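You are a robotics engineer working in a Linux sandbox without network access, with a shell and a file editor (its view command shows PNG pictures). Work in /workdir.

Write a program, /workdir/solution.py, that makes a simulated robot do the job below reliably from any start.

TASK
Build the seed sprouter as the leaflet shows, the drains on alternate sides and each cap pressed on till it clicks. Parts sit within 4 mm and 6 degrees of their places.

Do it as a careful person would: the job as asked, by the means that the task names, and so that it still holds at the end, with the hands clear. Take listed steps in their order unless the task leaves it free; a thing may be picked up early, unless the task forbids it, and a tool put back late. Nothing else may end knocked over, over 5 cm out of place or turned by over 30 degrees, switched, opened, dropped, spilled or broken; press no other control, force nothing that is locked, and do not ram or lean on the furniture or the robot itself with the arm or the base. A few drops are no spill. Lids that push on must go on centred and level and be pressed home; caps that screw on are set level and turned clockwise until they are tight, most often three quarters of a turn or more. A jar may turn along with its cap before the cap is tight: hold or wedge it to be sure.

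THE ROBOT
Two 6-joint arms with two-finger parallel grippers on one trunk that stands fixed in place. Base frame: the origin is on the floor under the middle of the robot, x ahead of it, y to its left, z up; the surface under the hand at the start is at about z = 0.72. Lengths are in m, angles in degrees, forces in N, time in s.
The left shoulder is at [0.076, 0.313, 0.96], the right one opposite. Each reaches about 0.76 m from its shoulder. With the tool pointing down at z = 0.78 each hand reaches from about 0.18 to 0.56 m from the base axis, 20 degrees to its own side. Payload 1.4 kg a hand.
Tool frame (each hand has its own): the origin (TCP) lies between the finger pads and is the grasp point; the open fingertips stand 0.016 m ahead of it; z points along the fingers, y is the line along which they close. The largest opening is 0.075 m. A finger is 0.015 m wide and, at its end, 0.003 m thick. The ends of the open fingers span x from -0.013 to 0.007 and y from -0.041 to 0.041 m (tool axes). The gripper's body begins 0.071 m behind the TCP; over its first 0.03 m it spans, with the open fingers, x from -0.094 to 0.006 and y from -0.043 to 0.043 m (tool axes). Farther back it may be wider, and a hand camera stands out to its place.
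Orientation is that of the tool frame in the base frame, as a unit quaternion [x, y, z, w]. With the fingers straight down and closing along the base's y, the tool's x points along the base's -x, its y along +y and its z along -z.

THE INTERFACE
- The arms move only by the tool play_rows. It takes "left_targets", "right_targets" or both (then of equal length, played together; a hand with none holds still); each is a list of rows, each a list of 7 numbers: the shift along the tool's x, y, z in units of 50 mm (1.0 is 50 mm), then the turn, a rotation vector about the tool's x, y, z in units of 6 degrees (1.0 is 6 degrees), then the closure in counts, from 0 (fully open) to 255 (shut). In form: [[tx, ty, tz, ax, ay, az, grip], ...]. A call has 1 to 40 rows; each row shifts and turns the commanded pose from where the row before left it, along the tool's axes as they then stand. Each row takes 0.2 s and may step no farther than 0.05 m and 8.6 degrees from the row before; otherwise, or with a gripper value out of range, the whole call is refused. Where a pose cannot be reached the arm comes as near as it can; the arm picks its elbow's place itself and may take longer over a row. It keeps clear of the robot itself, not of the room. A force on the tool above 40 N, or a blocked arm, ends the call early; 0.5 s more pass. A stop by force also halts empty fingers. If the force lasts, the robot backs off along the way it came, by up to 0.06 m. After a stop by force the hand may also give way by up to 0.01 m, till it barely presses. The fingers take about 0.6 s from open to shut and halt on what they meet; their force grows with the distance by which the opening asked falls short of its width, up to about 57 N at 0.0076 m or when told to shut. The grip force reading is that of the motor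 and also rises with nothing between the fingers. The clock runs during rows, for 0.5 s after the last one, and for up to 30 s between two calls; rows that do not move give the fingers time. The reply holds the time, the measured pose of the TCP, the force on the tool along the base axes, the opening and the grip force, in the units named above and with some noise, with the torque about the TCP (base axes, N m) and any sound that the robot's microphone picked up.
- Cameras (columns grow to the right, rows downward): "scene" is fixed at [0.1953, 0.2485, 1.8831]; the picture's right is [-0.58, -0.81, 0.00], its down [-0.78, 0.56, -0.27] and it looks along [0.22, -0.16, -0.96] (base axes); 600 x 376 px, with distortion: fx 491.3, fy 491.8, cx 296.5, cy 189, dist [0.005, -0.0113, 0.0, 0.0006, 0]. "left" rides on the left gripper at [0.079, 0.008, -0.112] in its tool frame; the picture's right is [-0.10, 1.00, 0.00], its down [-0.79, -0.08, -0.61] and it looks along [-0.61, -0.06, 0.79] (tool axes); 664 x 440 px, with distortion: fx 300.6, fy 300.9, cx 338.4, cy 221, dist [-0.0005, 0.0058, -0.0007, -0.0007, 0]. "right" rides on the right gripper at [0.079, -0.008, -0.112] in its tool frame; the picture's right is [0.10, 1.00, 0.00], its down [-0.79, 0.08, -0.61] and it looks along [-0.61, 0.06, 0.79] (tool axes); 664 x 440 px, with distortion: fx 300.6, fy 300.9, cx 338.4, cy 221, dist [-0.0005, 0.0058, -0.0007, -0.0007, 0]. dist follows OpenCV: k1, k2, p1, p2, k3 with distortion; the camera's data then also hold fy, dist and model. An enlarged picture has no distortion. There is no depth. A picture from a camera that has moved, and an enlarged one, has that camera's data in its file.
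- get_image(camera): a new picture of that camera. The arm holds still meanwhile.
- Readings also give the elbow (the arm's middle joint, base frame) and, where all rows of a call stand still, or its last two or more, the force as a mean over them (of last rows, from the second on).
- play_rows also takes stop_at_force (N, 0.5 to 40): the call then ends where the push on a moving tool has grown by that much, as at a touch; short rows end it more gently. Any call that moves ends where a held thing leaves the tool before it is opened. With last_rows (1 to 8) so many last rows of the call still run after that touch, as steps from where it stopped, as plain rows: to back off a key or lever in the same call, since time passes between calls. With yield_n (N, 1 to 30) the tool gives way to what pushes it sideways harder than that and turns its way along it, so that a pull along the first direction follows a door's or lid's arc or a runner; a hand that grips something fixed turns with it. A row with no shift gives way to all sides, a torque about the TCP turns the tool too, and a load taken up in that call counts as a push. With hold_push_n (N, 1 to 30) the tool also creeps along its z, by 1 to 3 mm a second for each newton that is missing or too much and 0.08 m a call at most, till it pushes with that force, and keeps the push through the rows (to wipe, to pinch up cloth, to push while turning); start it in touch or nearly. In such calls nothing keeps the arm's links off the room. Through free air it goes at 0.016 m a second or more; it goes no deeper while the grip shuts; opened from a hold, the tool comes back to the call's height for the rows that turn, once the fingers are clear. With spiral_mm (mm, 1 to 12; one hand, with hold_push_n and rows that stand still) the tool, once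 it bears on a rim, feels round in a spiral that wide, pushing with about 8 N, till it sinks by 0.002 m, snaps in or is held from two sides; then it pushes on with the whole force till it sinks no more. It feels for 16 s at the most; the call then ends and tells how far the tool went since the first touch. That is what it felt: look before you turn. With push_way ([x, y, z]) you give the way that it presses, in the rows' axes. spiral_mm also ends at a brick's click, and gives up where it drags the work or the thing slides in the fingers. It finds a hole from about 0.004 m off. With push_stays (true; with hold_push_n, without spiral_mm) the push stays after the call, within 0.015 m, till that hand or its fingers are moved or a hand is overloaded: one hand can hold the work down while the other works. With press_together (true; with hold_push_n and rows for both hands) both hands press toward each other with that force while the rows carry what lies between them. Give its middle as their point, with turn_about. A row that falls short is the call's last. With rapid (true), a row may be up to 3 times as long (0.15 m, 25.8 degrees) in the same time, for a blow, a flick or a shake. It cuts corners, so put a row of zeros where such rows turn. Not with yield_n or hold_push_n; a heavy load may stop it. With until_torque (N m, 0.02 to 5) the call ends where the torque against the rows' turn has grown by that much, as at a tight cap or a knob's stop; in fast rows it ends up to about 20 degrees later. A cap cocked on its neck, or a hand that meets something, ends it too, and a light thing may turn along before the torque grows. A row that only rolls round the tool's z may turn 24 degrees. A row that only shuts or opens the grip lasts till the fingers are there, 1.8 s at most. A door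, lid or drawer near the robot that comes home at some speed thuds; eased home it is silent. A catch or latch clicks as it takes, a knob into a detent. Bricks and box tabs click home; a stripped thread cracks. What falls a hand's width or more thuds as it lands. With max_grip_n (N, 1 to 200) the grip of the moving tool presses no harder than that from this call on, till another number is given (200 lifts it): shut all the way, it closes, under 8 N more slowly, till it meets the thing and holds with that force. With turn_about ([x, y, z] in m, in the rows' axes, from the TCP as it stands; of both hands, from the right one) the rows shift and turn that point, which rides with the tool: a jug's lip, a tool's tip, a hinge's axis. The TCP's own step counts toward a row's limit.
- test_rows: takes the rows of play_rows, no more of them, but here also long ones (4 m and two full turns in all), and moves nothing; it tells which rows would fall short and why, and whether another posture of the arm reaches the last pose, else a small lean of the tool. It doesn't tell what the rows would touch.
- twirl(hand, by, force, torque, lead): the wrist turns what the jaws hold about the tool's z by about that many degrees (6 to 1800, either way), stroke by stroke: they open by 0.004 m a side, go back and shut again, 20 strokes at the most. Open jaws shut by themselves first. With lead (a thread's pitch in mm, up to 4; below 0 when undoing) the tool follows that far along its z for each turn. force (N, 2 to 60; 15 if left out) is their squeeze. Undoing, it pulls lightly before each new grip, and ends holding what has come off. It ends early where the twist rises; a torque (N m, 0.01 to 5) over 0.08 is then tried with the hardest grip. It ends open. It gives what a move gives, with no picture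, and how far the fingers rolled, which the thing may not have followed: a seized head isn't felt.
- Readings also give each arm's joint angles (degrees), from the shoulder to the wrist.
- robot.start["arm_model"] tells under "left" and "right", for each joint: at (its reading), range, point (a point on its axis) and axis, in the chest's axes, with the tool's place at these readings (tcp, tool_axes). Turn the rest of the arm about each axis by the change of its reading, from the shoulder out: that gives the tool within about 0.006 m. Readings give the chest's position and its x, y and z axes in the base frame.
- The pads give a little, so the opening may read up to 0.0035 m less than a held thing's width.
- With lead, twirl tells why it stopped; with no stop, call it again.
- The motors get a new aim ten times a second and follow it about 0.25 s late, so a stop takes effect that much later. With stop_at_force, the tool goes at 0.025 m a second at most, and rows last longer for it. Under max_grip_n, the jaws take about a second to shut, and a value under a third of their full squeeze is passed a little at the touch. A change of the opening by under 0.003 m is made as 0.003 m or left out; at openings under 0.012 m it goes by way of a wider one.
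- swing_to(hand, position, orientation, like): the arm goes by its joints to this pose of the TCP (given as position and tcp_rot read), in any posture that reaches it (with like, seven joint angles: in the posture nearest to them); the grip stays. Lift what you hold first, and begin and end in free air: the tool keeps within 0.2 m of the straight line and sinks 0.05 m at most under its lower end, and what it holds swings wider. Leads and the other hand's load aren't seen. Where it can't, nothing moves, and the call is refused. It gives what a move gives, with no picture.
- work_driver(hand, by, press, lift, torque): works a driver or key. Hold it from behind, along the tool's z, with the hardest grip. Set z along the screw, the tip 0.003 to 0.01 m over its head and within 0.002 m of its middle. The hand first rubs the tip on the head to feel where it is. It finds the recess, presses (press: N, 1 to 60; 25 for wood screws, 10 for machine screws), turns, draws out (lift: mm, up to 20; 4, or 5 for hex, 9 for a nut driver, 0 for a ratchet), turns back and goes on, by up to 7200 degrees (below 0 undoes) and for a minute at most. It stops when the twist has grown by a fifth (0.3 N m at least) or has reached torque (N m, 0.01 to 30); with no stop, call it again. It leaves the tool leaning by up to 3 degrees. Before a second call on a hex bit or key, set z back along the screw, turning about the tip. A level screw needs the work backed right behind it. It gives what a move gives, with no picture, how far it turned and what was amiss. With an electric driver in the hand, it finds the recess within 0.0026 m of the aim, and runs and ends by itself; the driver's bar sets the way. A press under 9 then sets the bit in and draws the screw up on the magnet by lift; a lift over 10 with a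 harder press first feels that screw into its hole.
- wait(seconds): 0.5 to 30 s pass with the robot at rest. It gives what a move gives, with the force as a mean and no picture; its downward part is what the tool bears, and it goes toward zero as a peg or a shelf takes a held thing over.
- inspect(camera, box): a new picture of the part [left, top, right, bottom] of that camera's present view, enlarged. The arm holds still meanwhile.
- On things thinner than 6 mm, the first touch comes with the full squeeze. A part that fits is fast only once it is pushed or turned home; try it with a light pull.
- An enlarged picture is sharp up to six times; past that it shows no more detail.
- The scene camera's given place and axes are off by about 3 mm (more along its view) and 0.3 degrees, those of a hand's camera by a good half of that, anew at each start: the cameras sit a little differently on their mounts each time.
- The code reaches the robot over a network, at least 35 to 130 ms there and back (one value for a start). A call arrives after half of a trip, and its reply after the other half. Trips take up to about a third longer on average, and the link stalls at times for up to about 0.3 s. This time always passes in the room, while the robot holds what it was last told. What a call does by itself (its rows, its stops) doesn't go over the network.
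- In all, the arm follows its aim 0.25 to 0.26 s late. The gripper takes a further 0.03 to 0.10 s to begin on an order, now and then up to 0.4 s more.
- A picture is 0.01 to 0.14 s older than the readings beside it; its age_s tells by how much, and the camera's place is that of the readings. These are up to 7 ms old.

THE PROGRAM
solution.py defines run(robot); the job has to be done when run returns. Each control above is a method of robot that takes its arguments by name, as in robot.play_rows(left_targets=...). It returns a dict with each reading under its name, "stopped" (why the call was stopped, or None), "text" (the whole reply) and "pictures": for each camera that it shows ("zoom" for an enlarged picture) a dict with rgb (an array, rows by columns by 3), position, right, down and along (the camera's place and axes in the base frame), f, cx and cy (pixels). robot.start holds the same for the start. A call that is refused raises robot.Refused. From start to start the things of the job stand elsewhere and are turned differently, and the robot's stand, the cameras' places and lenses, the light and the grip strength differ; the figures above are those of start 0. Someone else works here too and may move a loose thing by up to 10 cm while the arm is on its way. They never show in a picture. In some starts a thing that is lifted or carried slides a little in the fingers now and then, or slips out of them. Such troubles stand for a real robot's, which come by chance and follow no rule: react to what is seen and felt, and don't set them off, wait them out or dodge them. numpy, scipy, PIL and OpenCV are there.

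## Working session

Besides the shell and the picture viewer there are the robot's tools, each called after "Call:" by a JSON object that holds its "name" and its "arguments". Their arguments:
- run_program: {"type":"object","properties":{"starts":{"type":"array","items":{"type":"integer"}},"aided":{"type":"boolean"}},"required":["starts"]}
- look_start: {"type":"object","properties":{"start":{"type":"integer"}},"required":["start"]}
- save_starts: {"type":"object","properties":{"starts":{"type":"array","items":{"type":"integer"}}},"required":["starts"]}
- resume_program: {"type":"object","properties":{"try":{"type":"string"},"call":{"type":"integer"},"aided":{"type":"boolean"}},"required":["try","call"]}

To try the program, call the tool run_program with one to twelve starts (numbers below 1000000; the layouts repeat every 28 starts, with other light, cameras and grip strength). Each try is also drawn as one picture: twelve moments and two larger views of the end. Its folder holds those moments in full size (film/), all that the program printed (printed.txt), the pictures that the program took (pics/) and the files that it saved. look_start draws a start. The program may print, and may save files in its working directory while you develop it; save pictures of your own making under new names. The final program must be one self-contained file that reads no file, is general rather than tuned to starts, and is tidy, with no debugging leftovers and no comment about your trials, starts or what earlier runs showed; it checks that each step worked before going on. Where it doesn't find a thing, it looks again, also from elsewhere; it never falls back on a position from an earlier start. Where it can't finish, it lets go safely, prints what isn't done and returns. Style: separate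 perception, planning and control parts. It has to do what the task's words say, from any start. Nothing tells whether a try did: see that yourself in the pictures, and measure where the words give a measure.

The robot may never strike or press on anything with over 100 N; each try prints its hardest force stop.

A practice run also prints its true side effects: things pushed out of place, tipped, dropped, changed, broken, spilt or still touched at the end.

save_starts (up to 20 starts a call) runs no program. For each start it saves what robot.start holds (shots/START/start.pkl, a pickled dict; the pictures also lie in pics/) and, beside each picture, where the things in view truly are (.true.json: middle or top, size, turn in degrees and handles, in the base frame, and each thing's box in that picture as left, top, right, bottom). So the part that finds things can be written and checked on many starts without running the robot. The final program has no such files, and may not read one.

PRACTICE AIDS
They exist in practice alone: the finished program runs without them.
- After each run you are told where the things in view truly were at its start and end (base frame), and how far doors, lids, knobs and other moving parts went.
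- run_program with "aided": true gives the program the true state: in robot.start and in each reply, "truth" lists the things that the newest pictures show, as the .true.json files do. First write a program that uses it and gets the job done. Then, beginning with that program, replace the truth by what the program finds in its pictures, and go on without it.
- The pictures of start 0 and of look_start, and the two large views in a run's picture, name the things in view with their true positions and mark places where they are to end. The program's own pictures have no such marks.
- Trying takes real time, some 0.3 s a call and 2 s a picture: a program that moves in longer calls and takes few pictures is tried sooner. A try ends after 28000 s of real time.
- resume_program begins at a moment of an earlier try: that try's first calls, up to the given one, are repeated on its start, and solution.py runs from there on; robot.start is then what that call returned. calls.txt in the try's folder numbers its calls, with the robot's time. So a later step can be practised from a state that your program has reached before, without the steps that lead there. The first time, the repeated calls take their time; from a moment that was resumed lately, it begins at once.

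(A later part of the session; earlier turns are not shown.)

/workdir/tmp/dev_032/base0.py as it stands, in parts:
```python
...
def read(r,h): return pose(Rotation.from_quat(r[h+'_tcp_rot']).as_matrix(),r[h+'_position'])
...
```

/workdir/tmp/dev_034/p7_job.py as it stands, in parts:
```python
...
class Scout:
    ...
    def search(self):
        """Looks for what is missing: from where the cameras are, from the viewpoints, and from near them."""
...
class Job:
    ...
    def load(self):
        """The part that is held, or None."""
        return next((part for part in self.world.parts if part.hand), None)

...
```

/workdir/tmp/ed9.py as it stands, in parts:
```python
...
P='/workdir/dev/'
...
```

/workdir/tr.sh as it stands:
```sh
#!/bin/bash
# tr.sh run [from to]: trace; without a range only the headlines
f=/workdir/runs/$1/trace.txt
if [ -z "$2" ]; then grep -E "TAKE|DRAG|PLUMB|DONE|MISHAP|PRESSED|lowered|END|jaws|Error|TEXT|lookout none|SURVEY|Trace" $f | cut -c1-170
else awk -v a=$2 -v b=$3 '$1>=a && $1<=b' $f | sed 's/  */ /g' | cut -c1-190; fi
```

View /workdir/tmp/a.png

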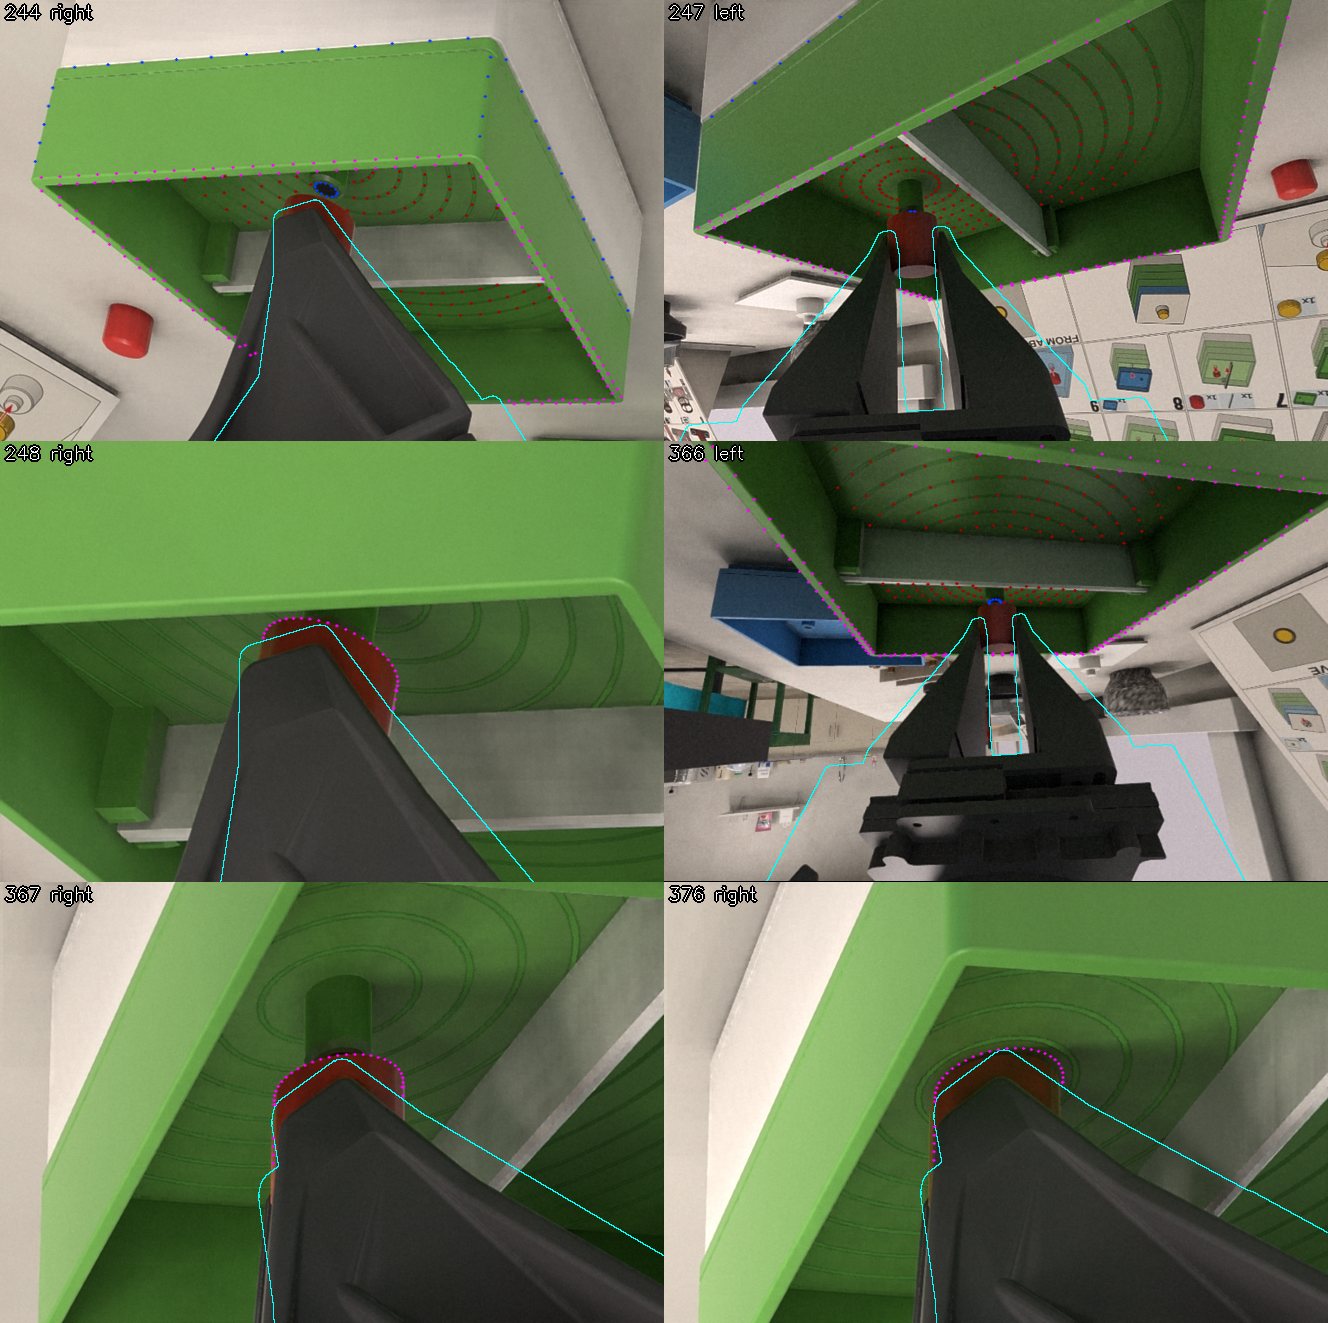

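```bash
cd /workdir && grep -E "INSTALL|DONE|PLUMB|plumb from|MISHAP|lowered" runs/034_start117/trace.txt | cut -c1-150
```

```text
 104  102.6 INSTALL seed tray on (472,100,0.0 y-0.1 t0.0)
 119  121.9   lowered [-0.4 0.2 -1.0|0.2 0.0 0.2] lag 2.4
 125  126.0 DONE seed tray rel [-0.1 0.2 -0.5|0.2 0.1 0.1] at (472,100,38.5 y-89.9 t0.2)
 137  144.3 INSTALL divider on (472,100,38.5 y-89.9 t0.2)
 183  196.5   lowered [0.4 -0.7 -1.1|-0.1 -0.1 -0.2] lag 2.3
 189  200.4 DONE divider rel [0.6 0.4 -0.6|-0.3 -0.2 0.1] at (473,100,49.0 y90.2 t0.2)
 202  219.2 INSTALL siphon cap on (472,100,38.6 y-89.9 t0.2)
 228  250.4   lowered [0.4 0.2 1.8|-0.1 -0.2 0.0] lag 1.5
 233  255.5   plumb from [-0.1  0. ]
 235  255.5   PLUMB [0.  0.2] base  dish 
 238  259.1 DONE siphon cap rel [0.0 0.0 0.0|0.0 0.0 0.0] at (473,67,49.5 y-105.0 t0.2)
 251  276.9 INSTALL seed tray on (473,100,38.6 y-90.0 t0.2)
 266  298.1   lowered [0.1 0.5 -0.6|-0.0 0.3 0.2] lag 2.3
 272  302.2 DONE seed tray rel [0.3 -0.0 0.2|-0.1 -0.0 0.1] at (473,100,73.9 y90.2 t0.1)
 283  318.8 INSTALL divider on (473,100,73.9 y90.2 t0.1)
 310  350.4   lowered [-0.2 -0.3 -0.2|0.0 -0.3 -0.1] lag 1.7
 316  354.1 DONE divider rel [0.2 -0.3 -0.2|-2.3 -0.0 0.2] at (473,100,84.7 y90.4 t2.2)
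 328  373.1 INSTALL siphon cap on (473,100,73.8 y90.2 t0.2)
 357  405.6   lowered [0.5 0.1 0.9|0.0 0.2 0.0] lag 2.4
 364  411.8   plumb from [0.3 0.1]
 366  411.8   PLUMB [0.4 0.3] base  dish 
 369  416.1 DONE siphon cap rel [0.0 0.0 0.0|0.0 0.0 0.0] at (474,133,84.8 y-104.9 t0.2)
 380  435.6 INSTALL seed tray on (474,101,73.7 y90.1 t0.2)
 393  454.1   lowered [0.3 0.2 -0.0|0.0 -0.1 0.1] lag 2.1
 399  457.7 DONE seed tray rel [0.6 0.2 0.3|0.1 -0.1 0.2] at (474,101,109.1 y-89.7 t0.3)
 412  476.6 INSTALL divider on (474,101,109.1 y-89.7 t0.2)
 445  514.8   lowered [0.8 -0.8 -0.5|-0.3 0.0 -0.1] lag 1.7
 451  518.6 DONE divider rel [1.3 -0.5 -0.4|-2.7 -0.0 0.1] at (476,100,119.7 y90.4 t2.7)
 463  539.6 INSTALL siphon cap on (474,101,109.0 y-89.7 t0.2)
 481  561.0   lowered [1.2 -1.4 9.3|-0.1 -0.2 0.0] lag 3.7
 496  575.4   lowered [1.8 -0.3 8.4|-0.4 0.1 0.0] lag 3.8
 510  588.7   lowered [1.0 -1.4 9.6|-0.4 -0.3 0.0] lag 4.5
 524  602.0   lowered [1.2 -0.1 9.4|-0.3 -0.2 0.0] lag 3.0
 526  603.2 MISHAP the siphon cap does not go in
 527  605.5 INSTALL siphon cap on (476,99,108.8 y-89.1 t0.2)
 545  624.0   lowered [1.3 0.1 9.1|0.1 -0.3 0.0] lag 4.0
 559  637.6   lowered [1.9 -0.7 9.2|0.1 -0.6 0.0] lag 4.0
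 575  652.2   lowered [0.5 0.6 0.7|-0.1 -0.3 -0.0] lag 1.8
 579  658.4   plumb from [ 2.4 -3.4]
 581  658.4   PLUMB [ 5.4 -3.8] base  dish 
 584  661.9 DONE siphon cap rel [0.0 0.0 0.0|0.0 0.0 0.0] at (475,62,119.7 y-26.6 t0.1)
 601  699.3   lowered [1.2 0.5 0.4|-0.1 0.2 -0.1] lag 1.8
 617  724.6 INSTALL water tray on (473,95,108.8 y-86.6 t0.1)
 634  749.5   lowered [0.1 -0.4 -0.0|0.1 -0.0 -0.1] lag 1.6
 640  753.0 DONE water tray rel [0.7 0.4 0.0|0.1 -0.0 0.0] at (473,96,143.9 y93.6 t0.1)
 651  774.5 INSTALL siphon cap on (473,96,143.9 y93.6 t0.1)
 673  799.9   lowered [2.0 -0.2 9.6|-0.5 -0.6 0.0] lag 3.1
 688  813.4   lowered [1.2 1.0 0.1|0.1 -0.1 0.0] lag 2.4
 693  819.3   plumb from [ 1.  -4.3]
 698  820.6   PLUMB [ 3.4 -3.8] base  dish 
 701  825.2 DONE siphon cap rel [0.0 0.0 0.0|0.0 0.0 0.0] at (474,129,154.9 y-11.7 t0.1)
 714  845.0 INSTALL lid on (475,96,143.8 y93.3 t0.1)
 728  863.3   lowered [1.7 1.7 -0.1|0.6 -0.5 -0.2] lag 2.9
 734  866.5 DONE lid rel [0.9 1.3 0.6|0.1 -0.0 -0.2] at (476,97,179.5 y93.1 t0.2)
 745  886.8 INSTALL vent cap on (476,97,179.5 y93.1 t0.2)
 763  906.4   lowered [0.5 0.6 1.8|-0.1 -0.2 0.0] lag 1.7
 768  912.1   plumb from [ 2.5 -3. ]
 782  917.5   PLUMB [ 1.  -0.7] base  dish 
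 785  921.2 DONE vent cap rel [0.0 0.0 0.0|0.0 0.0 0.0] at (474,96,209.8 y33.1 t0.1)
```

```bash
cd /workdir && ./tr.sh 034_start117 463 600 | grep -v "loosen\|inch" | grep -E "fit r x[0-9.]+ seed|dish|play l 2|LOWER|lowered|pushed|PLUMB|plumb|lookout|let go" | cut -c1-160 | awk '!(/ fit / && seen[$1]++)' | head -120
```

```text
 464 544.9 play l 21 d=470.9 g255 (465.5 64.3 204.8) F [3.8, -1.8, -0.9] o=17.8 
 465 544.9 lookout [-154. -234. 196.]
 468 550.3 fit r x3.1 seed tray n151 m0.89 0.82 r0.71 s0.83 [-1.5 2.1 -0.4|0.1 0.3 0.3] sd [3.0 2.5 2.8|0.6 0.6 0.6]
 477 556.6 LOWER from [0.0 -0.6 15.6|0.2 0.4 0.0] in hand (10,-0,-701.8 y-15.0 t136.1)
 478 558.0 play l 2 d=2.5 g255 (465.3 64.5 162.8) F [-0.2, 0.0, 2.4] o=17.8 
 479 559.0 play l 2 d=2.5 g255 (464.8 64.2 159.7) F [0.3, -1.2, 1.2] o=17.8 
 480 560.0 play l 2 d=2.5 g255 (465.9 63.9 158.9) F [-0.5, -0.2, 3.0] o=17.8 
 481 561.0 play l 2 d=2.5 g255 (466.4 63.5 158.1) F [-4.2, 1.2, 9.1] o=17.8 
 481 561.0 lowered [1.2 -1.4 9.3|-0.1 -0.2 0.0] lag 3.7
 483 562.2 fit r x3.1 seed tray n133 m0.84 0.80 r0.75 s0.81 [1.1 -0.7 -0.1|0.0 0.0 0.2] sd [2.2 2.3 0.7|0.3 0.4 1.5]
 491 570.1 LOWER from [0.3 0.2 17.2|-0.0 0.5 0.0] in hand (10,-0,-701.4 y-14.9 t135.6)
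 492 571.4 play l 2 d=2.5 g255 (467.5 66.2 162.8) F [-0.1, 0.4, 1.8] o=17.8 
 493 572.4 play l 2 d=2.5 g255 (467.9 65.7 160.7) F [-0.4, -0.3, 1.3] o=17.8 
 494 573.4 play l 2 d=2.5 g255 (467.6 65.7 158.9) F [-1.3, 0.5, 3.3] o=17.8 
 495 574.4 play l 2 d=2.5 g255 (467.7 65.7 158.2) F [-4.7, 1.9, 8.4] o=17.8 
 496 575.4 play l 2 d=2.5 g255 (468.5 64.9 157.4) F [-5.5, 1.0, 9.9] o=17.8 
 496 575.4 lowered [1.8 -0.3 8.4|-0.4 0.1 0.0] lag 3.8
 498 576.6 fit r x3.2 seed tray n134 m0.85 0.77 r0.74 s0.80 [0.1 -1.1 0.0|0.0 -0.0 0.3] sd [2.2 2.3 0.6|0.3 0.3 1.5]
 506 584.4 LOWER from [0.1 -1.0 15.2|-0.2 0.1 0.0] in hand (10,-0,-702.1 y-15.0 t134.8)
 507 585.8 play l 2 d=2.5 g255 (467.2 62.7 161.7) F [0.4, -0.8, 1.4] o=17.8 
 508 586.8 play l 2 d=2.5 g255 (467.0 62.2 159.5) F [1.1, -0.2, 1.7] o=17.8 
 509 587.8 play l 2 d=2.5 g255 (467.2 62.8 158.8) F [-1.8, 1.5, 6.3] o=17.8 
 510 588.7 play l 2 d=2.5 g255 (467.6 62.6 158.3) F [-4.2, 2.1, 9.4] o=17.8 
 510 588.7 lowered [1.0 -1.4 9.6|-0.4 -0.3 0.0] lag 4.5
 512 589.9 fit r x3.2 seed tray n133 m0.84 0.77 r0.73 s0.79 [0.4 -0.6 0.1|0.0 0.0 -0.0] sd [2.2 2.3 0.6|0.3 0.3 1.5]
 520 597.7 LOWER from [0.7 -0.1 16.4|-0.3 0.0 -0.0] in hand (11,-0,-702.1 y-15.0 t134.1)
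 521 599.1 play l 2 d=2.5 g255 (467.4 64.1 162.5) F [-0.8, -0.5, 1.3] o=17.8 
 522 600.1 play l 2 d=2.5 g255 (466.9 64.2 159.7) F [-0.5, 0.2, 1.3] o=17.8 
 523 601.1 play l 2 d=2.5 g255 (467.9 64.0 158.6) F [-0.9, 1.2, 3.6] o=17.8 
 524 602.0 play l 2 d=2.5 g255 (468.0 63.8 158.0) F [-3.5, 2.1, 7.7] o=17.8 
 524 602.0 lowered [1.2 -0.1 9.4|-0.3 -0.2 0.0] lag 3.0
 526 603.2 fit r x3.1 seed tray n133 m0.84 0.75 r0.71 s0.79 [0.4 -0.1 0.0|0.0 0.0 -0.1] sd [2.2 2.2 0.6|0.3 0.3 1.5]
 529 609.3 play l 2 d=23.2 g255 (466.0 64.2 207.0) F [0.8, -1.5, 0.4] o=17.8 
 530 609.3 lookout [-184. -275. 228.]
 532 613.2 fit r x3.7 seed tray n151 m0.91 0.73 r0.75 s0.83 [-2.1 2.0 -0.3|0.0 0.3 0.2] sd [3.4 2.7 3.0|0.6 0.6 0.7]
 541 619.7 LOWER from [0.5 0.3 15.1|0.3 0.3 -0.0] in hand (11,-0,-702.3 y-15.1 t132.2)
 542 621.0 play l 2 d=2.5 g255 (465.7 62.9 161.8) F [0.6, 1.1, 0.8] o=17.8 
 543 622.0 play l 2 d=2.5 g255 (465.7 62.9 159.2) F [0.5, 0.2, 2.3] o=17.8 
 544 623.0 play l 2 d=2.5 g255 (466.2 62.3 158.2) F [-3.3, 1.8, 6.8] o=17.8 
 545 624.0 play l 2 d=2.5 g255 (467.1 62.3 158.0) F [-4.9, 1.8, 9.6] o=17.8 
 545 624.0 lowered [1.3 0.1 9.1|0.1 -0.3 0.0] lag 4.0
 547 625.2 fit r x3.7 seed tray n132 m0.87 0.70 r0.71 s0.79 [-0.8 -2.0 -0.2|0.0 0.0 1.7] sd [2.3 2.3 0.8|0.3 0.4 1.5]
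 555 633.2 LOWER from [0.6 -1.5 15.2|0.0 -0.2 0.0] in hand (11,-0,-702.1 y-15.2 t132.7)
 556 634.6 play l 2 d=2.5 g255 (465.9 59.2 161.7) F [-1.1, 0.9, 1.3] o=17.8 
 557 635.6 play l 2 d=2.5 g255 (466.1 59.5 159.7) F [-1.5, 1.4, 1.9] o=17.8 
 558 636.6 play l 2 d=2.5 g255 (466.0 59.2 159.0) F [-2.9, 0.8, 6.8] o=17.8 
 559 637.6 play l 2 d=2.5 g255 (467.4 59.5 158.5) F [-7.1, 3.1, 9.7] o=17.8 
 559 637.6 lowered [1.9 -0.7 9.2|0.1 -0.6 0.0] lag 4.0
 561 638.8 fit r x3.7 seed tray n132 m0.85 0.70 r0.68 s0.77 [0.4 -0.7 -0.1|0.0 0.0 0.1] sd [2.2 2.3 0.7|0.3 0.3 1.5]
 568 644.8 LOWER from [0.5 0.6 16.0|-0.0 -0.2 -0.0] in hand (11,-0,-702.0 y-15.2 t133.0)
 569 646.2 play l 2 d=2.5 g255 (466.8 62.2 162.0) F [1.3, -0.4, 1.4] o=17.8 
 570 647.2 play l 2 d=2.5 g255 (467.3 62.1 160.3) F [-0.2, -0.2, 0.5] o=17.8 
 571 648.2 play l 2 d=2.5 g255 (467.3 62.0 158.0) F [-0.5, 0.1, 0.8] o=17.8 
 572 649.1 play l 2 d=2.5 g255 (467.0 61.4 154.7) F [-1.4, -0.5, 1.2] o=17.8 
 573 650.2 play l 2 d=2.5 g255 (466.7 62.0 151.4) F [-3.1, 1.9, 0.6] o=17.8 
 574 651.2 play l 2 d=2.5 g255 (467.0 61.1 150.5) F [-0.6, -0.2, 1.4] o=17.8 
 575 652.2 play l 2 d=2.0 g255 (467.3 61.5 149.8) F [-4.2, 1.1, 5.8] o=17.8 
 575 652.2 lowered [0.5 0.6 0.7|-0.1 -0.3 -0.0] lag 1.8
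 576 653.8 pushed 6.0 F [ 0.4 -1.3 7.1] drift [-1.3 -0.4 -1.1|-0.2 0.0 -0.2]
 577 655.0 pushed 9.5 F [-0.2 -0.5 10. ] drift [-2.3 0.2 -1.7|0.0 0.7 -0.2]
 578 656.2 pushed 13.0 F [-2. 1.3 14.2] drift [-3.9 0.3 -2.5|0.2 1.0 -0.2]
 579 658.4 pushed 0.0 F [-8.2 4.3 7.8] drift [1.5 -1.1 4.2|-0.0 -0.5 0.3]
 579 658.4 plumb from [ 2.4 -3.4]
 580 658.4 fit r x3.8 seed tray n106 m0.82 0.55 r0.59 s0.69 [2.5 -0.8 0.4|0.1 0.8 0.2] sd [2.2 2.3 0.6|0.3 0.3 0.8]
 581 658.4 fit r x4.3 drip dish n39 m0.24 0.48 r0.00 s0.32 [2.5 -2.5 -0.4|0.1 0.0 1.2] sd [2.5 2.6 1.0|0.4 0.4 0.9]
 581 658.4 PLUMB [ 5.4 -3.8] base dish 
 581 658.4 let go at [-0.8 -0.1 -0.4|-0.1 -1.0 0.0]
 582 659.9 play l 2 d=0.0 g163 (467.4 61.7 144.2) F [0.0, 0.3, 0.9] o=27.7 
 584 661.9 fit r x3.8 seed tray n146 m0.52 0.22 r0.10 s0.34 [0.2 -0.6 -0.2|-0.0 -0.3 0.4] sd [0.7 0.9 0.6|0.3 0.3 0.4]
 599 697.3 LOWER from [1.1 0.2 7.1|-0.1 0.2 -0.1] in hand (1,64,-682.9 y-135.9 t179.9)
```

```bash
cd /workdir && cat dev/p6_motion.py && sed -n 1,330p dev/p4_world.py
```

```text
# ======================================================================================
# Control
# ======================================================================================


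class Mishap(Exception):
    """Something went wrong that another attempt may mend."""


def size_of(miss, radius=0.07):
    """How far a step moves a thing of this radius, with its height counting half."""
    return max(length(miss[:2]), abs(miss[2]) / 2, radius * length(miss[3:]))


class Motion:
    """Moves one arm at a time. In free air a hand is taken to be at its aim; in touch the aim is kept."""

    ROW_SHIFT, ROW_TURN, ROWS = 46 * MM, 8.2 * DEG, 40
    HOP = 8 * MM
    TOUCH = 5.5

    def __init__(self, robot, world, planner):
        self.robot, self.world, self.planner = robot, world, planner
        self.closure = {hand: 0 for hand in HANDS}
        self.aims = {}
        self.clicked = False

    def play(self, hand, steps):
        """Plays steps (shift and turn in the tool's axes), and listens."""
        rows = [[float(v) for v in np.r_[step[:3] / (50 * MM), step[3:] / (6 * DEG)]] + [self.closure[hand]]
                for step in steps]
        try:
            reply = self.robot.play_rows(**{hand + "_targets": rows})
        except self.robot.Refused as refusal:
            raise Mishap(f"a move of the {hand} arm was refused: {refusal}") from refusal
        self.world.note(reply)
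        heard = [line for line in reply["text"].splitlines() if line.startswith("heard")]
        self.clicked |= any(word in line for line in heard for word in ("snap", "click"))
        if reply["stopped"]:
            self.aims.pop(hand, None)
            raise Mishap(f"the {hand} arm was stopped: {reply['stopped']}")
        if "would meet the other arm" in reply["text"]:
            raise Mishap("the arms are in each other's way")

    def aim(self, hand):
        return self.aims.get(hand, self.world.read[hand])

    def lag(self, hand):
        """How far the tool stays over its aim, because something bears it."""
        return (self.world.read[hand] - self.aim(hand))[2, 3]

    def walk(self, hand, aims, in_touch=False):
        """Leads the aim through these poses, a row for each."""
        frames = [self.aim(hand)] + list(aims)
        steps = [step_between(pose(), inverse(a) @ b) for a, b in zip(frames, frames[1:])]
        self.aims.pop(hand, None)
        for first in range(0, len(steps), self.ROWS):
            self.play(hand, steps[first:first + self.ROWS])
        if in_touch:
            self.aims[hand] = frames[-1]

    def eased(self, frames, pace):
        """Poses, one for a row, that pass along these frames, easing in and out.

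        The pace is one for all steps or one for each.
        """
        steps = [step_between(a, b) for a, b in zip(frames, frames[1:])]
        sizes = np.array([max(length(step[:3]) / self.ROW_SHIFT, length(step[3:]) / self.ROW_TURN, 1e-6)
                          for step in steps])
        effort = np.r_[0, np.cumsum(sizes / pace)]
        shares = np.linspace(0, 1, 3 + int(1.5 * effort[-1]))[1:]
        progress = shares - np.sin(2 * math.pi * shares) / (4 * math.pi)
        marks = np.interp(effort[-1] * progress, effort, np.arange(len(frames)))
        indices = np.minimum(marks.astype(int), len(steps) - 1)
        return [nudged(frames[index], (mark - index) * steps[index]) for index, mark in zip(indices, marks)]

    def settle(self, hand, tool, within, tries=2):
        """Brings the tool to this pose, always from above, so that the joints' friction acts the same way."""
        goal = self.world.reading_for(hand, tool)
        for _ in range(tries):
            read = self.world.read[hand]
            if size_of(step_between(read, goal)) < within:
                break
            over = shifted(goal, self.HOP * UP)
            pause = [over] if over[2, 3] > read[2, 3] else []
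            self.walk(hand, self.eased([self.aim(hand), over], 0.35) + pause + self.eased([over, goal], 0.2))
            if self.world.force[hand][2] > self.TOUCH and (self.world.read[hand] - goal)[2, 3] > 2 * MM:
                self.lift(hand, 2 * self.HOP)
                raise Mishap(f"the {hand} hand has met something on its way down")

    def lift(self, hand, height):
        """Takes any push off the tool, and raises it."""
        read = self.world.read[hand]
        self.walk(hand, self.eased([self.aim(hand), read, shifted(read, height * UP)], 0.35))

    def back_off(self, hand, distance):
        """Takes any push off the tool, and draws it back along the fingers."""
        read = self.world.read[hand]
        self.walk(hand, self.eased([self.aim(hand), read @ pose(None, -distance * UP)], 0.35))

    def inch(self, hand, shift):
        """Moves the aim by a small shift, in touch or nearly."""
        self.walk(hand, [shifted(self.aim(hand), share * shift) for share in (0.5, 1.0)], in_touch=True)

    def push(self, hand, readings, force):
        """Passes along these readings with a push straight down: each soft joint aims as far beyond as it gives."""
        aims = [ARMS[hand].straining(reading, -force * UP) for reading in readings]
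        self.walk(hand, self.eased([self.aim(hand), *aims], 0.3), in_touch=True)

    def travel(self, hand, tool):
        """Brings the tool through free air to this pose, slowly where the way is tight."""
        if size_of(step_between(self.world.tool(hand), tool), 0.15) > 8 * MM:
            route = self.planner.route(hand, tool)
            if route is None:
                raise Mishap(f"no free way for the {hand} arm")
            frames, clearances = route
            self.walk(hand, self.eased([self.aim(hand), *frames], np.clip(clearances / (25 * MM), 0.35, 1.0)))

    def grip(self, hand, opening):
        closure = int(round(255 * (1 - opening / WIDEST)))
        if closure != self.closure[hand]:
            self.closure[hand] = closure
            self.play(hand, np.zeros((2, 6)))
class Part:
    """One part. Its frame is in the base frame, or in the tool frame while a hand holds it."""

    def __init__(self, shape, frame, states):
        self.shape, self.frame, self.states = shape, frame, states
        self.hand, self.built = None, False
        self.picked_at = frame[:3, 3]


def arm_doubt():
    """The covariance of an arm's joint offsets and of its base's step.

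    The wrist's offsets are the large ones. Each comes with a step of the base that makes up for
    it at the fingertips, as long as these point down.
    """
    joints = np.array([0.3, 0.5, 0.6, 4.0, 1.8, 2.6]) * DEG
    ways = np.diag(np.r_[joints, np.array([3, 2.5, 3]) * MM, np.array([0.3, 0.5, 0.15]) * DEG])
    ways[6:9, 3:6] = np.array([[15.8, 0, 0], [0, 2.3, -1.5], [-2.6, 0, 0]]) * MM
    ways[0, 4] = 0.5 * DEG
    return ways @ ways.T


class World:
    """A Kalman filter over the parts' poses and over how far the hands and cameras are from their readings.

    An arm's error is made of offsets of its joints, a step of its base, and a sway of the tool that
    fades and is drawn anew as the arm moves. Each camera sits a little off its given mount.
    """

    SAG = np.r_[0, 0.8 * DEG, np.zeros(6), -2 * MM, 0, -0.8 * DEG, 0]
    SWAY = spread(1.3 * MM, 0.35 * DEG)
    SWAY_FADES = 45 * DEG
    PINCHED = spread((MM, 0.3 * MM, MM), (0.5 * DEG, DEG, 0.5 * DEG))
    FIT_FLAW = spread(0.25 * MM, 0.15 * DEG)
    FIT_TRUST = 0.3

    def __init__(self, start):
        self.doubt = np.zeros((0, 0))
        self.arm_states = {hand: self._grow(block_diag(arm_doubt(), self.SWAY)) for hand in HANDS}
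        self.mount_states = {hand: self._grow(spread(1.5 * MM, 0.2 * DEG)) for hand in HANDS}
        self.mount_states["scene"] = self._grow(spread(4 * MM, 0.3 * DEG))
        self.error = np.zeros(len(self.doubt))
        for hand in HANDS:
            self.error[self.arm_states[hand][:12]] = self.SAG
        self.parts, self.fixtures, self.read, self.opening, self.force = [], [], {}, {}, {}
        self.note(start)
        self.lens = {camera: Picture(data, camera) for camera, data in start["pictures"].items()}
        self.given_mount = {camera: inverse(self.read.get(camera, pose())) @ lens.read_pose
                            for camera, lens in self.lens.items()}

    def _grow(self, doubt):
        """Adds states with this covariance, and gives their indices."""
        self.doubt = block_diag(self.doubt, doubt) if len(self.doubt) else doubt
        return np.arange(len(self.doubt) - len(doubt), len(self.doubt))

    def _remap(self, states, rows, noise):
        """Replaces these states by linear combinations of all states, plus noise."""
        change = np.eye(len(self.doubt))
        change[states] = rows
        self.doubt = change @ self.doubt @ change.T
        self.doubt[np.ix_(states, states)] += noise

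    def _rows(self, states, block):
        rows = np.zeros((6, len(self.doubt)))
        rows[:, states] = block
        return rows

    def note(self, reply):
        """Takes in the readings of a reply."""
        self.time = reply["time_s"]
        for hand in HANDS:
            read = pose(Rotation.from_quat(reply[hand + "_tcp_rot"]).as_matrix(), reply[hand + "_position"])
            moved = length(self.joints(hand) - ARMS[hand].solve(read)) if hand in self.read else 0.0
            if moved > 0.3 * DEG:
                kept, sway = math.exp(-moved / self.SWAY_FADES), self.arm_states[hand][12:]
                self.error[sway] *= kept
                self._remap(sway, self._rows(sway, kept * np.eye(6)), (1 - kept ** 2) * self.SWAY)
            self.read[hand], self.opening[hand] = read, reply[hand + "_opening"]
            self.force[hand] = np.array(reply[hand + "_force"])

    def joints(self, hand):
        return ARMS[hand].solve(self.read[hand])

    def _arm_error(self, hand):
        """The joints' offsets, and the frames that act before and after the arm's model."""
        offsets, footing, sway = self.error[self.arm_states[hand]].reshape(3, 6)
        base = pose(None, ARMS[hand].base)
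        return offsets, nudged(base, footing) @ inverse(base), nudged(pose(), sway)

    def tools_at(self, hand, joints):
        """Where the tool truly is at these readings of the joints."""
        offsets, before, after = self._arm_error(hand)
        return before @ ARMS[hand].chain(joints + offsets)[0] @ after

    def links_at(self, hand, joints):
        """Where the balls that cover the links truly are at these readings of the joints."""
        offsets, before, _ = self._arm_error(hand)
        return apply(before, ARMS[hand].balls(joints + offsets))

    def joints_for(self, hand, tools):
        """The readings of the joints at which the tool is truly at these poses."""
        offsets, before, after = self._arm_error(hand)
        return ARMS[hand].solve(inverse(before) @ tools @ inverse(after)) - offsets

    def reading_for(self, hand, tool):
        """The reading of the tool's pose at which it is truly at this one."""
        return ARMS[hand].chain(self.joints_for(hand, tool))[0]

    def tool(self, hand):
        """Where the tool truly is."""
        return self.tools_at(hand, self.joints(hand))

    def mount(self, camera):
        """The camera's true pose on its tool, or in the room."""
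        return nudged(self.given_mount[camera], self.error[self.mount_states[camera]])

    def _carrier(self, camera):
        return self.tool(camera) if camera in HANDS else pose()

    def camera_pose(self, camera):
        return self._carrier(camera) @ self.mount(camera)

    def frame(self, part):
        """The part's pose in the base frame."""
        return self.tool(part.hand) @ part.frame if part.hand else part.frame

    def bodies(self, without=()):
        """Shape and frame of the fixtures, and of all parts but these."""
        return [(part.shape, self.frame(part)) for part in self.parts if part not in without] + self.fixtures

    def loose(self, shape=None):
        """The parts that are neither built in nor held."""
        return [part for part in self.parts if not part.built and not part.hand and shape in (None, part.shape)]

    def held(self, hand):
        return next((part for part in self.parts if part.hand == hand), None)

    def dish(self):
        return next(part for part in self.parts if part.shape is DISH)

    def summit(self):
        """The stack's top layer, or None before it is begun."""
        layers = [part for part in self.parts if part.built and part.shape in (DISH, LID, *TRAYS)]
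        return max(layers, key=lambda part: part.frame[2, 3], default=None)

    def levels(self):
        """The heights at which a fallen part may rest: the table, and floors and rims on it or on the stack."""
        feet = [TABLE] + [part.frame[2, 3] for part in [self.summit()] if part]
        return [TABLE] + [foot + height * MM for foot in feet for height in (FLOOR, RIM)]

    def slots(self):
        """The frames at which a divider may stand: in the holder's empty slots, and in the top seed tray."""
        frames = [part.frame @ upright(slot * MM, 0, 8 * MM) for part in self.loose() if part.shape in HOLDERS
                  for slot in HOLDER_SLOTS if slot not in part.shape.slots]
        top = self.summit()
        return frames + [top.frame @ upright(0, 0, FLOOR * MM)] if top and top.shape is SEED_TRAY else frames

    def lengthwise(self, divider, slack):
        """The slack made wider along a divider's length, or nil that way if it stands between the top tray's walls."""
        way, tray = np.r_[divider.frame[:3, 1], 0, 0, 0], self.summit()
        penned = tray and length((self.frame(divider) - tray.frame)[:3, 3] - FLOOR * MM * UP) < 28 * MM
        if penned and divider.shape is DIVIDER:
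            across = np.eye(6) - np.outer(way, way)
            return across @ slack @ across
        return slack + np.outer(way, way) * (7 * MM) ** 2

    def mask(self, picture, tools=None):
        """Marks what the arms hide in the picture, where they are or with their tools at the given poses."""
        for hand in HANDS:
            tool = (tools or {}).get(hand, self.tool(hand))
            picture.hide([apply(tool, hull) for hull in gripper_hulls(self.opening[hand])],
                         (1.5 if hand == picture.camera else 2) * MM)
            if hand != picture.camera:
                picture.hide(link_hulls(self.links_at(hand, self.joints_for(hand, tool))),
                             (10 if picture.camera in HANDS else 32) * MM)
        return picture

    def view(self, camera):
        """What the camera should show now."""
        return self.mask(self.lens[camera].moved(self.camera_pose(camera)))

    def adopt(self, camera, data):
        """Makes a picture of a camera's reply."""
        picture = Picture(data, camera)
        if camera in HANDS:
            self.read[camera] = picture.read_pose @ inverse(self.given_mount[camera])
        picture.pose = self.camera_pose(camera)
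        return self.mask(picture)

    def review(self, picture):
        """Corrects the pose of an earlier picture by all that has been learnt of its camera since."""
        camera = picture.camera
        read = picture.read_pose @ inverse(self.given_mount[camera])
        carrier = self.tools_at(camera, ARMS[camera].solve(read)) if camera in HANDS else read
        picture.pose = carrier @ self.mount(camera)
        return picture

    def _tool_rows(self, hand, point):
        """How the states move a point that rides on a hand."""
        arm, tool = ARMS[hand], self.tool(hand)
        by_joints = arm.jacobian(self.joints(hand) + self._arm_error(hand)[0])
        at_tool = np.hstack([by_joints, lever(arm.base, tool[:3, 3]), axes_of(tool)])
        return self._rows(self.arm_states[hand], lever(tool[:3, 3], point) @ at_tool)

    def _camera_rows(self, camera, point):
        """How the states move a point that rides on a camera."""
        rows = self._rows(self.mount_states[camera],
                          lever(self.camera_pose(camera)[:3, 3], point) @ axes_of(self._carrier(camera)))
        return rows + self._tool_rows(camera, point) if camera in HANDS else rows

    def _part_rows(self, part):
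        """How the states move a part."""
        if not part.hand:
            return self._rows(part.states, np.eye(6))
        in_hand = self._rows(part.states, axes_of(self.tool(part.hand)))
        return in_hand + self._tool_rows(part.hand, self.frame(part)[:3, 3])

    def _seen_rows(self, camera, part):
        """How the states move a part as a camera sees it."""
        return self._part_rows(part) - self._camera_rows(camera, self.frame(part)[:3, 3])

    def camera_doubt(self, camera, point):
        rows = self._camera_rows(camera, point)
        return rows @ self.doubt @ rows.T

    def seen_doubt(self, camera, part, slack=None):
        """The covariance of the part's pose as this camera sees it, were it loosened by the slack."""
        rows = self._seen_rows(camera, part)
        doubt = rows @ self.doubt @ rows.T + self.FIT_FLAW
        return doubt if slack is None else doubt + rows[:, part.states] @ slack @ rows[:, part.states].T

    def vagueness(self, camera, part):
        """How far, in the least known direction, the part may be from where this camera expects it."""
        return math.sqrt(np.linalg.eigvalsh(self.seen_doubt(camera, part)[:3, :3])[-1])

    def absorb(self, picture, part, fit):
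        """Corrects all states by a fit of this part in this picture, in two rounds since the first step may be long."""
        total = np.zeros(len(self.doubt))
        for _ in range(2):
            moved = self.camera_pose(picture.camera) @ inverse(picture.pose)
            rows, turn = self._seen_rows(picture.camera, part), axes_of(moved)
            information = self.FIT_TRUST * turn @ fit.information @ turn.T
            to_guess = step_between(self.frame(part), moved @ fit.guess)
            pull = self.FIT_TRUST * turn @ fit.pull + information @ (to_guess + rows @ total)
            gain = self.doubt @ rows.T @ np.linalg.inv(np.eye(6) + information @ self.seen_doubt(picture.camera, part))
            change, total = gain @ pull - total, gain @ pull
            self.error += change[:len(self.error)]
            for other in self.parts:
                other.frame = nudged(other.frame, change[other.states])
        self.doubt -= gain @ information @ rows @ self.doubt
        self.doubt = (self.doubt + self.doubt.T) / 2
        picture.pose = self.camera_pose(picture.camera)

    def add(self, shape, frame, doubt):
        self.parts.append(Part(shape, frame, self._grow(doubt)))
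        return self.parts[-1]

    def loosen(self, part, doubt, fellows=()):
        """The part may have moved by this much, and these others along with it."""
        states = np.unique([each.states for each in (part, *fellows)])
        self.doubt[np.ix_(states, states)] += np.tile(doubt, (len(states) // 6,) * 2)

    def reset(self, part, frame, doubt):
        """Forgets what was known of the part's pose."""
        part.frame = frame
        self._remap(part.states, 0.0, doubt)

    def hand_over(self, part, hand):
        """From now on the part rides on this hand, or with None stands in the room, where it is now."""
        frame, rows = self.frame(part), self._part_rows(part)
        if hand:
            part.picked_at = frame[:3, 3]
            rows = axes_of(self.tool(hand)).T @ (rows - self._tool_rows(hand, frame[:3, 3]))
            frame = inverse(self.tool(hand)) @ frame
        part.hand, part.frame = hand, frame
        self._remap(part.states, rows, 0.0)

    def pinch(self, part, hand, grasp):
        """The hand has shut on the part near this grasp, and so has centred it and laid it flat to the pads."""
        self.hand_over(part, hand)
        ideal = inverse(grasp)
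        spin = np.outer(ideal[:3, 2], ideal[:3, 2]) * (part.shape is LID)
        to_part = lever(PADS, ideal[:3, 3])
        kept = to_part @ block_diag(np.diag([1.0, 0.0, 1.0]), np.diag([0.0, 1.0, 0.0]) + spin) @ np.linalg.inv(to_part)
        part.frame = nudged(ideal, kept @ step_between(ideal, part.frame))
        noise = self.PINCHED + block_diag(np.zeros((3, 3)), spin * (2 * DEG) ** 2)
        self._remap(part.states, self._rows(part.states, kept), to_part @ noise @ to_part.T)


def slide(part, scale=1.0):
    """How far a held part may have slid between the pads."""
    to_part = lever(PADS, part.frame[:3, 3])
    return to_part @ spread((3 * MM, 0.3 * MM, 3 * MM), (0.4 * DEG, 5 * DEG, 0.4 * DEG)) @ to_part.T * scale ** 2


def on_table(shape, shift, turn):
    """The doubt about a part that stands level, if it may be shifted and turned by this much."""
    return spread((shift, shift, 0.15 * MM), (0.1 * DEG, 0.1 * DEG, turn if shape.period else 0.1 * DEG))


def nudge(part):
    """How far a part may have been pushed, or if it is held, have slid."""
    if part.hand:
        return slide(part)
    return spread(3 * MM, 2 * DEG) if tilt_of(part.frame) > 3 * DEG else on_table(part.shape, 3 * MM, 2 * DEG)


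def shown_share(picture, shape, frame, others=()):
    """The share of the part's main edges, of those facing the camera, that the picture should show."""
    eye = apply(inverse(frame), picture.eye)
    points, _, kinds = shape.edges(eye)
    facing = (kinds[~shape.hides(points, eye)] == MAIN).sum()
    return (visible_edges(picture, shape, frame, others)[2] == MAIN).sum() / max(facing, 1)


class Eyes:
    """Takes pictures, finds parts in them and keeps the world up to date."""

    FEWEST, FEWEST_TO_MOVE = 16, 36
    SURE = 0.62
    ASKEW = spread(3 * MM, (4 * DEG, 4 * DEG, DEG))

    def __init__(self, robot, world):
        self.robot, self.world = robot, world
        self.album = collections.deque(maxlen=12)

    def picture(self, camera):
        return self.world.adopt(camera, self.robot.get_image(camera=camera)["pictures"][camera])

    def close_up(self, camera, points, margin):
```

```bash
cd /workdir && cat > dev/k7.py <<'P'
import re,glob,numpy as np,sys,pickle,zlib,math
from scipy.spatial.transform import Rotation
rows=[]
for f in sorted(glob.glob('/workdir/runs/03[0-9]_start*/trace.txt')):
    run=f.split('/')[-2]
    if run.startswith('033'): continue
    plays,_=pickle.loads(zlib.decompress(open(f.replace('trace.txt','plays.bin'),'rb').read())); P={n:(k,r) for n,k,r in plays}
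    cur=None; L=open(f).read().split('\n')
    for i,l in enumerate(L):
        m=re.search(r'INSTALL (.*) on',l)
        if m: cur=m.group(1); peck=0
        if 'SET DOWN' in l: cur=None
        m=re.search(r'^ *(\d+) .*LOWER from \[(\S+) (\S+) (\S+)\|',l)
        if m and cur and 'cap' in cur:
            n0=int(m.group(1)); off=np.array([float(m.group(k)) for k in (2,3,4)])
            j=next(j for j in range(i,len(L)) if 'lowered' in L[j]); m2=re.search(r'^ *(\d+) .*lowered \[(\S+) (\S+) (\S+)\|',L[j]); n1=int(m2.group(1)); end=np.array([float(m2.group(k)) for k in (2,3,4)])
            h='left' if 'left_targets' in P[n1][0] else 'right'
            pos=np.array([P[n][1][h+'_position'] for n in range(n0+1,n1+1)])*1000
            rel=pos-pos[-1]+end
            R=Rotation.from_quat(P[n1][1][h+'_tcp_rot']).as_matrix(); lean=math.degrees(math.acos(-R[2,2]))
            free=rel[rel[:,2]>10.5]; last=free[-1] if len(free) else off
            y=R[:2,1]/np.linalg.norm(R[:2,1]); fw=np.array([y[1],-y[0]])
            rows.append((run,n0,cur[:3],h,lean,last[:2]@fw,last[:2]@y,end[2]<4.5,peck,off[:2]@fw,off[:2]@y,end[2])); peck+=1
pickle.dump(rows,open('/workdir/tmp/pecks.pkl','wb'))
for kind in ('sip','ven'):
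  for lo,hi in ((0,15),(15,28),(28,36),(36,42),(42,70)):
    r=[x for x in rows if x[2]==kind and lo<=x[4]<hi]
    if not r: continue
    f=[x for x in r if x[8]==0]
    ok=np.array([x[7] for x in r]); a=np.array([x[5:7] for x in r]); o=np.array([x[9:11] for x in r])
    print(kind,lo,hi,'n',len(r),'first ok %d/%d'%(sum(x[7] for x in f),len(f)),'all ok %d'%ok.sum(),'ok mean',a[ok].mean(0).round(2),a[ok].std(0).round(2),'fail mean',a[~ok].mean(0).round(2) if (~ok).any() else '',a[~ok].std(0).round(2) if (~ok).any() else '','drift',(a-o).mean(0).round(2),(a-o).std(0).round(2))
r=[x for x in rows if x[2]=='sip']
for name,k in (('fw',5),('side',6)):
    print(name,[(lo,'%d/%d'%(sum(x[7] for x in r if lo<=x[k]<lo+0.5),sum(1 for x in r if lo<=x[k]<lo+0.5))) for lo in np.arange(-2.5,2.5,0.5).tolist()])
P
python3 dev/k7.py
```

```text
sip 0 15 n 56 first ok 40/43 all ok 42 ok mean [-0.13  0.13] [0.56 0.41] fail mean [-0.09 -0.02] [0.69 1.22] drift [-0.21  0.1 ] [0.51 0.48]
sip 15 28 n 61 first ok 29/40 all ok 34 ok mean [-0.25  0.24] [0.56 0.47] fail mean [ 0.12 -0.06] [0.82 0.95] drift [-0.18  0.14] [0.59 0.41]
sip 28 36 n 34 first ok 12/21 all ok 19 ok mean [-0.32  0.14] [0.64 0.48] fail mean [-0.04  0.1 ] [0.49 0.61] drift [-0.2   0.08] [0.51 0.41]
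sip 36 42 n 39 first ok 18/26 all ok 25 ok mean [-0.12  0.12] [0.58 0.58] fail mean [ 1.19 -0.14] [1.25 0.77] drift [0.27 0.01] [0.98 0.61]
sip 42 70 n 60 first ok 21/36 all ok 31 ok mean [-0.07  0.23] [0.54 0.46] fail mean [ 0.81 -0.17] [1.27 0.8 ] drift [0.13 0.03] [1.04 0.55]
ven 15 28 n 20 first ok 20/20 all ok 20 ok mean [ 0.02 -0.08] [0.3 0.4] fail mean   drift [-0.16 -0.07] [0.21 0.24]
ven 28 36 n 8 first ok 8/8 all ok 8 ok mean [0.16 0.17] [0.37 0.36] fail mean   drift [0.1  0.19] [0.31 0.25]
ven 36 42 n 7 first ok 7/7 all ok 7 ok mean [ 0.17 -0.07] [0.45 0.3 ] fail mean   drift [0.04 0.23] [0.25 0.39]
ven 42 70 n 4 first ok 1/2 all ok 2 ok mean [-0.51 -0.14] [0.66 0.7 ] fail mean [-0.11 -0.48] [0.58 0.3 ] drift [-0.6  -0.08] [0.5  0.52]
fw [(-2.5, '0/1'), (-2.0, '2/3'), (-1.5, '10/13'), (-1.0, '26/35'), (-0.5, '53/74'), (0.0, '41/66'), (0.5, '18/36'), (1.0, '1/11'), (1.5, '0/3'), (2.0, '0/2')]
side [(-2.5, '0/3'), (-2.0, '0/5'), (-1.5, '0/6'), (-1.0, '16/31'), (-0.5, '35/56'), (0.0, '63/85'), (0.5, '29/46'), (1.0, '8/16'), (1.5, '0/1'), (2.0, '0/1')]
```

```bash
cd /workdir && python3 - <<'P'
import pickle,numpy as np,collections
R=[x for x in pickle.load(open('tmp/pecks.pkl','rb')) if x[2]=='sip']
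for name,k in (('fw',9),('side',10)):
    print(name,[(round(lo,1),'%d/%d'%(sum(x[7] for x in R if lo<=x[k]<lo+0.4),sum(1 for x in R if lo<=x[k]<lo+0.4))) for lo in np.arange(-2,2,0.4).tolist()])
F=[x for x in R if x[8]==0]
for name,k in (('fw first',9),('side first',10)):
    print(name,[(round(lo,1),'%d/%d'%(sum(x[7] for x in F if lo<=x[k]<lo+0.3),sum(1 for x in F if lo<=x[k]<lo+0.3))) for lo in np.arange(-1.2,1.2,0.3).tolist()])
print('by peck',[(k,'%d/%d'%(sum(x[7] for x in R if x[8]==k),sum(1 for x in R if x[8]==k))) for k in range(4)])
print(collections.Counter(round(x[11]) for x in R if not x[7]))
S=[x for x in R if x[7] and x[8]>0]
print(np.array([x[9:11] for x in S]).round(1).tolist())
print(collections.Counter((x[0]) for x in R if not x[7]))
P
```

```text
fw [(-2.0, '0/2'), (-1.6, '0/1'), (-1.2, '5/6'), (-0.8, '13/24'), (-0.4, '38/64'), (-0.0, '58/85'), (0.4, '33/52'), (0.8, '4/10'), (1.2, '0/4'), (1.6, '0/2')]
side [(-2.0, '0/3'), (-1.6, '0/3'), (-1.2, '1/6'), (-0.8, '23/36'), (-0.4, '53/73'), (-0.0, '54/80'), (0.4, '20/36'), (0.8, '0/8'), (1.2, '0/1'), (1.6, '0/3')]
fw first [(-1.2, '1/1'), (-0.9, '2/5'), (-0.6, '13/15'), (-0.3, '23/33'), (0.0, '38/51'), (0.3, '32/44'), (0.6, '8/13'), (0.9, '3/4')]
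side first [(-1.2, '0/0'), (-0.9, '6/7'), (-0.6, '20/27'), (-0.3, '37/46'), (0.0, '40/55'), (0.3, '17/28'), (0.6, '0/3'), (0.9, '0/0')]
by peck [(0, '120/166'), (1, '25/46'), (2, '4/21'), (3, '2/17')]
Counter({9: 30, 10: 22, 13: 22, 12: 19, 8: 3, 11: 2, 14: 1})
[[0.5, 0.6], [-0.9, -0.5], [0.3, 0.0], [-0.8, 0.5], [0.3, -0.2], [-0.3, -0.4], [0.7, 0.4], [0.1, 0.6], [-0.1, -0.0], [0.1, 0.7], [0.3, -0.3], [-0.7, -0.3], [-1.0, -0.7], [0.6, 0.7], [-0.1, -0.1], [-0.8, -0.6], [-0.3, 0.6], [0.1, 0.3], [-0.1, 0.2], [-0.4, -0.3], [0.4, 0.7], [-0.2, 0.1], [-0.5, -0.0], [0.5, 0.5], [-0.2, 0.6], [0.0, -0.1], [-0.8, -0.0], [-0.3, -0.1], [0.1, 0.8], [0.3, 0.6], [-0.6, 0.4]]
Counter({'032_start108': 45, '034_start155': 10, '034_start117': 7, '030_start68': 6, '032_start121': 4, '030_start73': 3, '030_start77': 3, '030_start79': 2, '030_start93': 2, '032_start96': 2, '034_start148': 2, '030_start70': 1, '030_start89': 1, '031_start120': 1, '032_start100': 1, '032_start81': 1, '032_start84': 1, '032_start90': 1, '032_start99': 1, '034_start220': 1, '034_start38': 1, '034_start39': 1, '034_start85': 1, '034_start87': 1})
```

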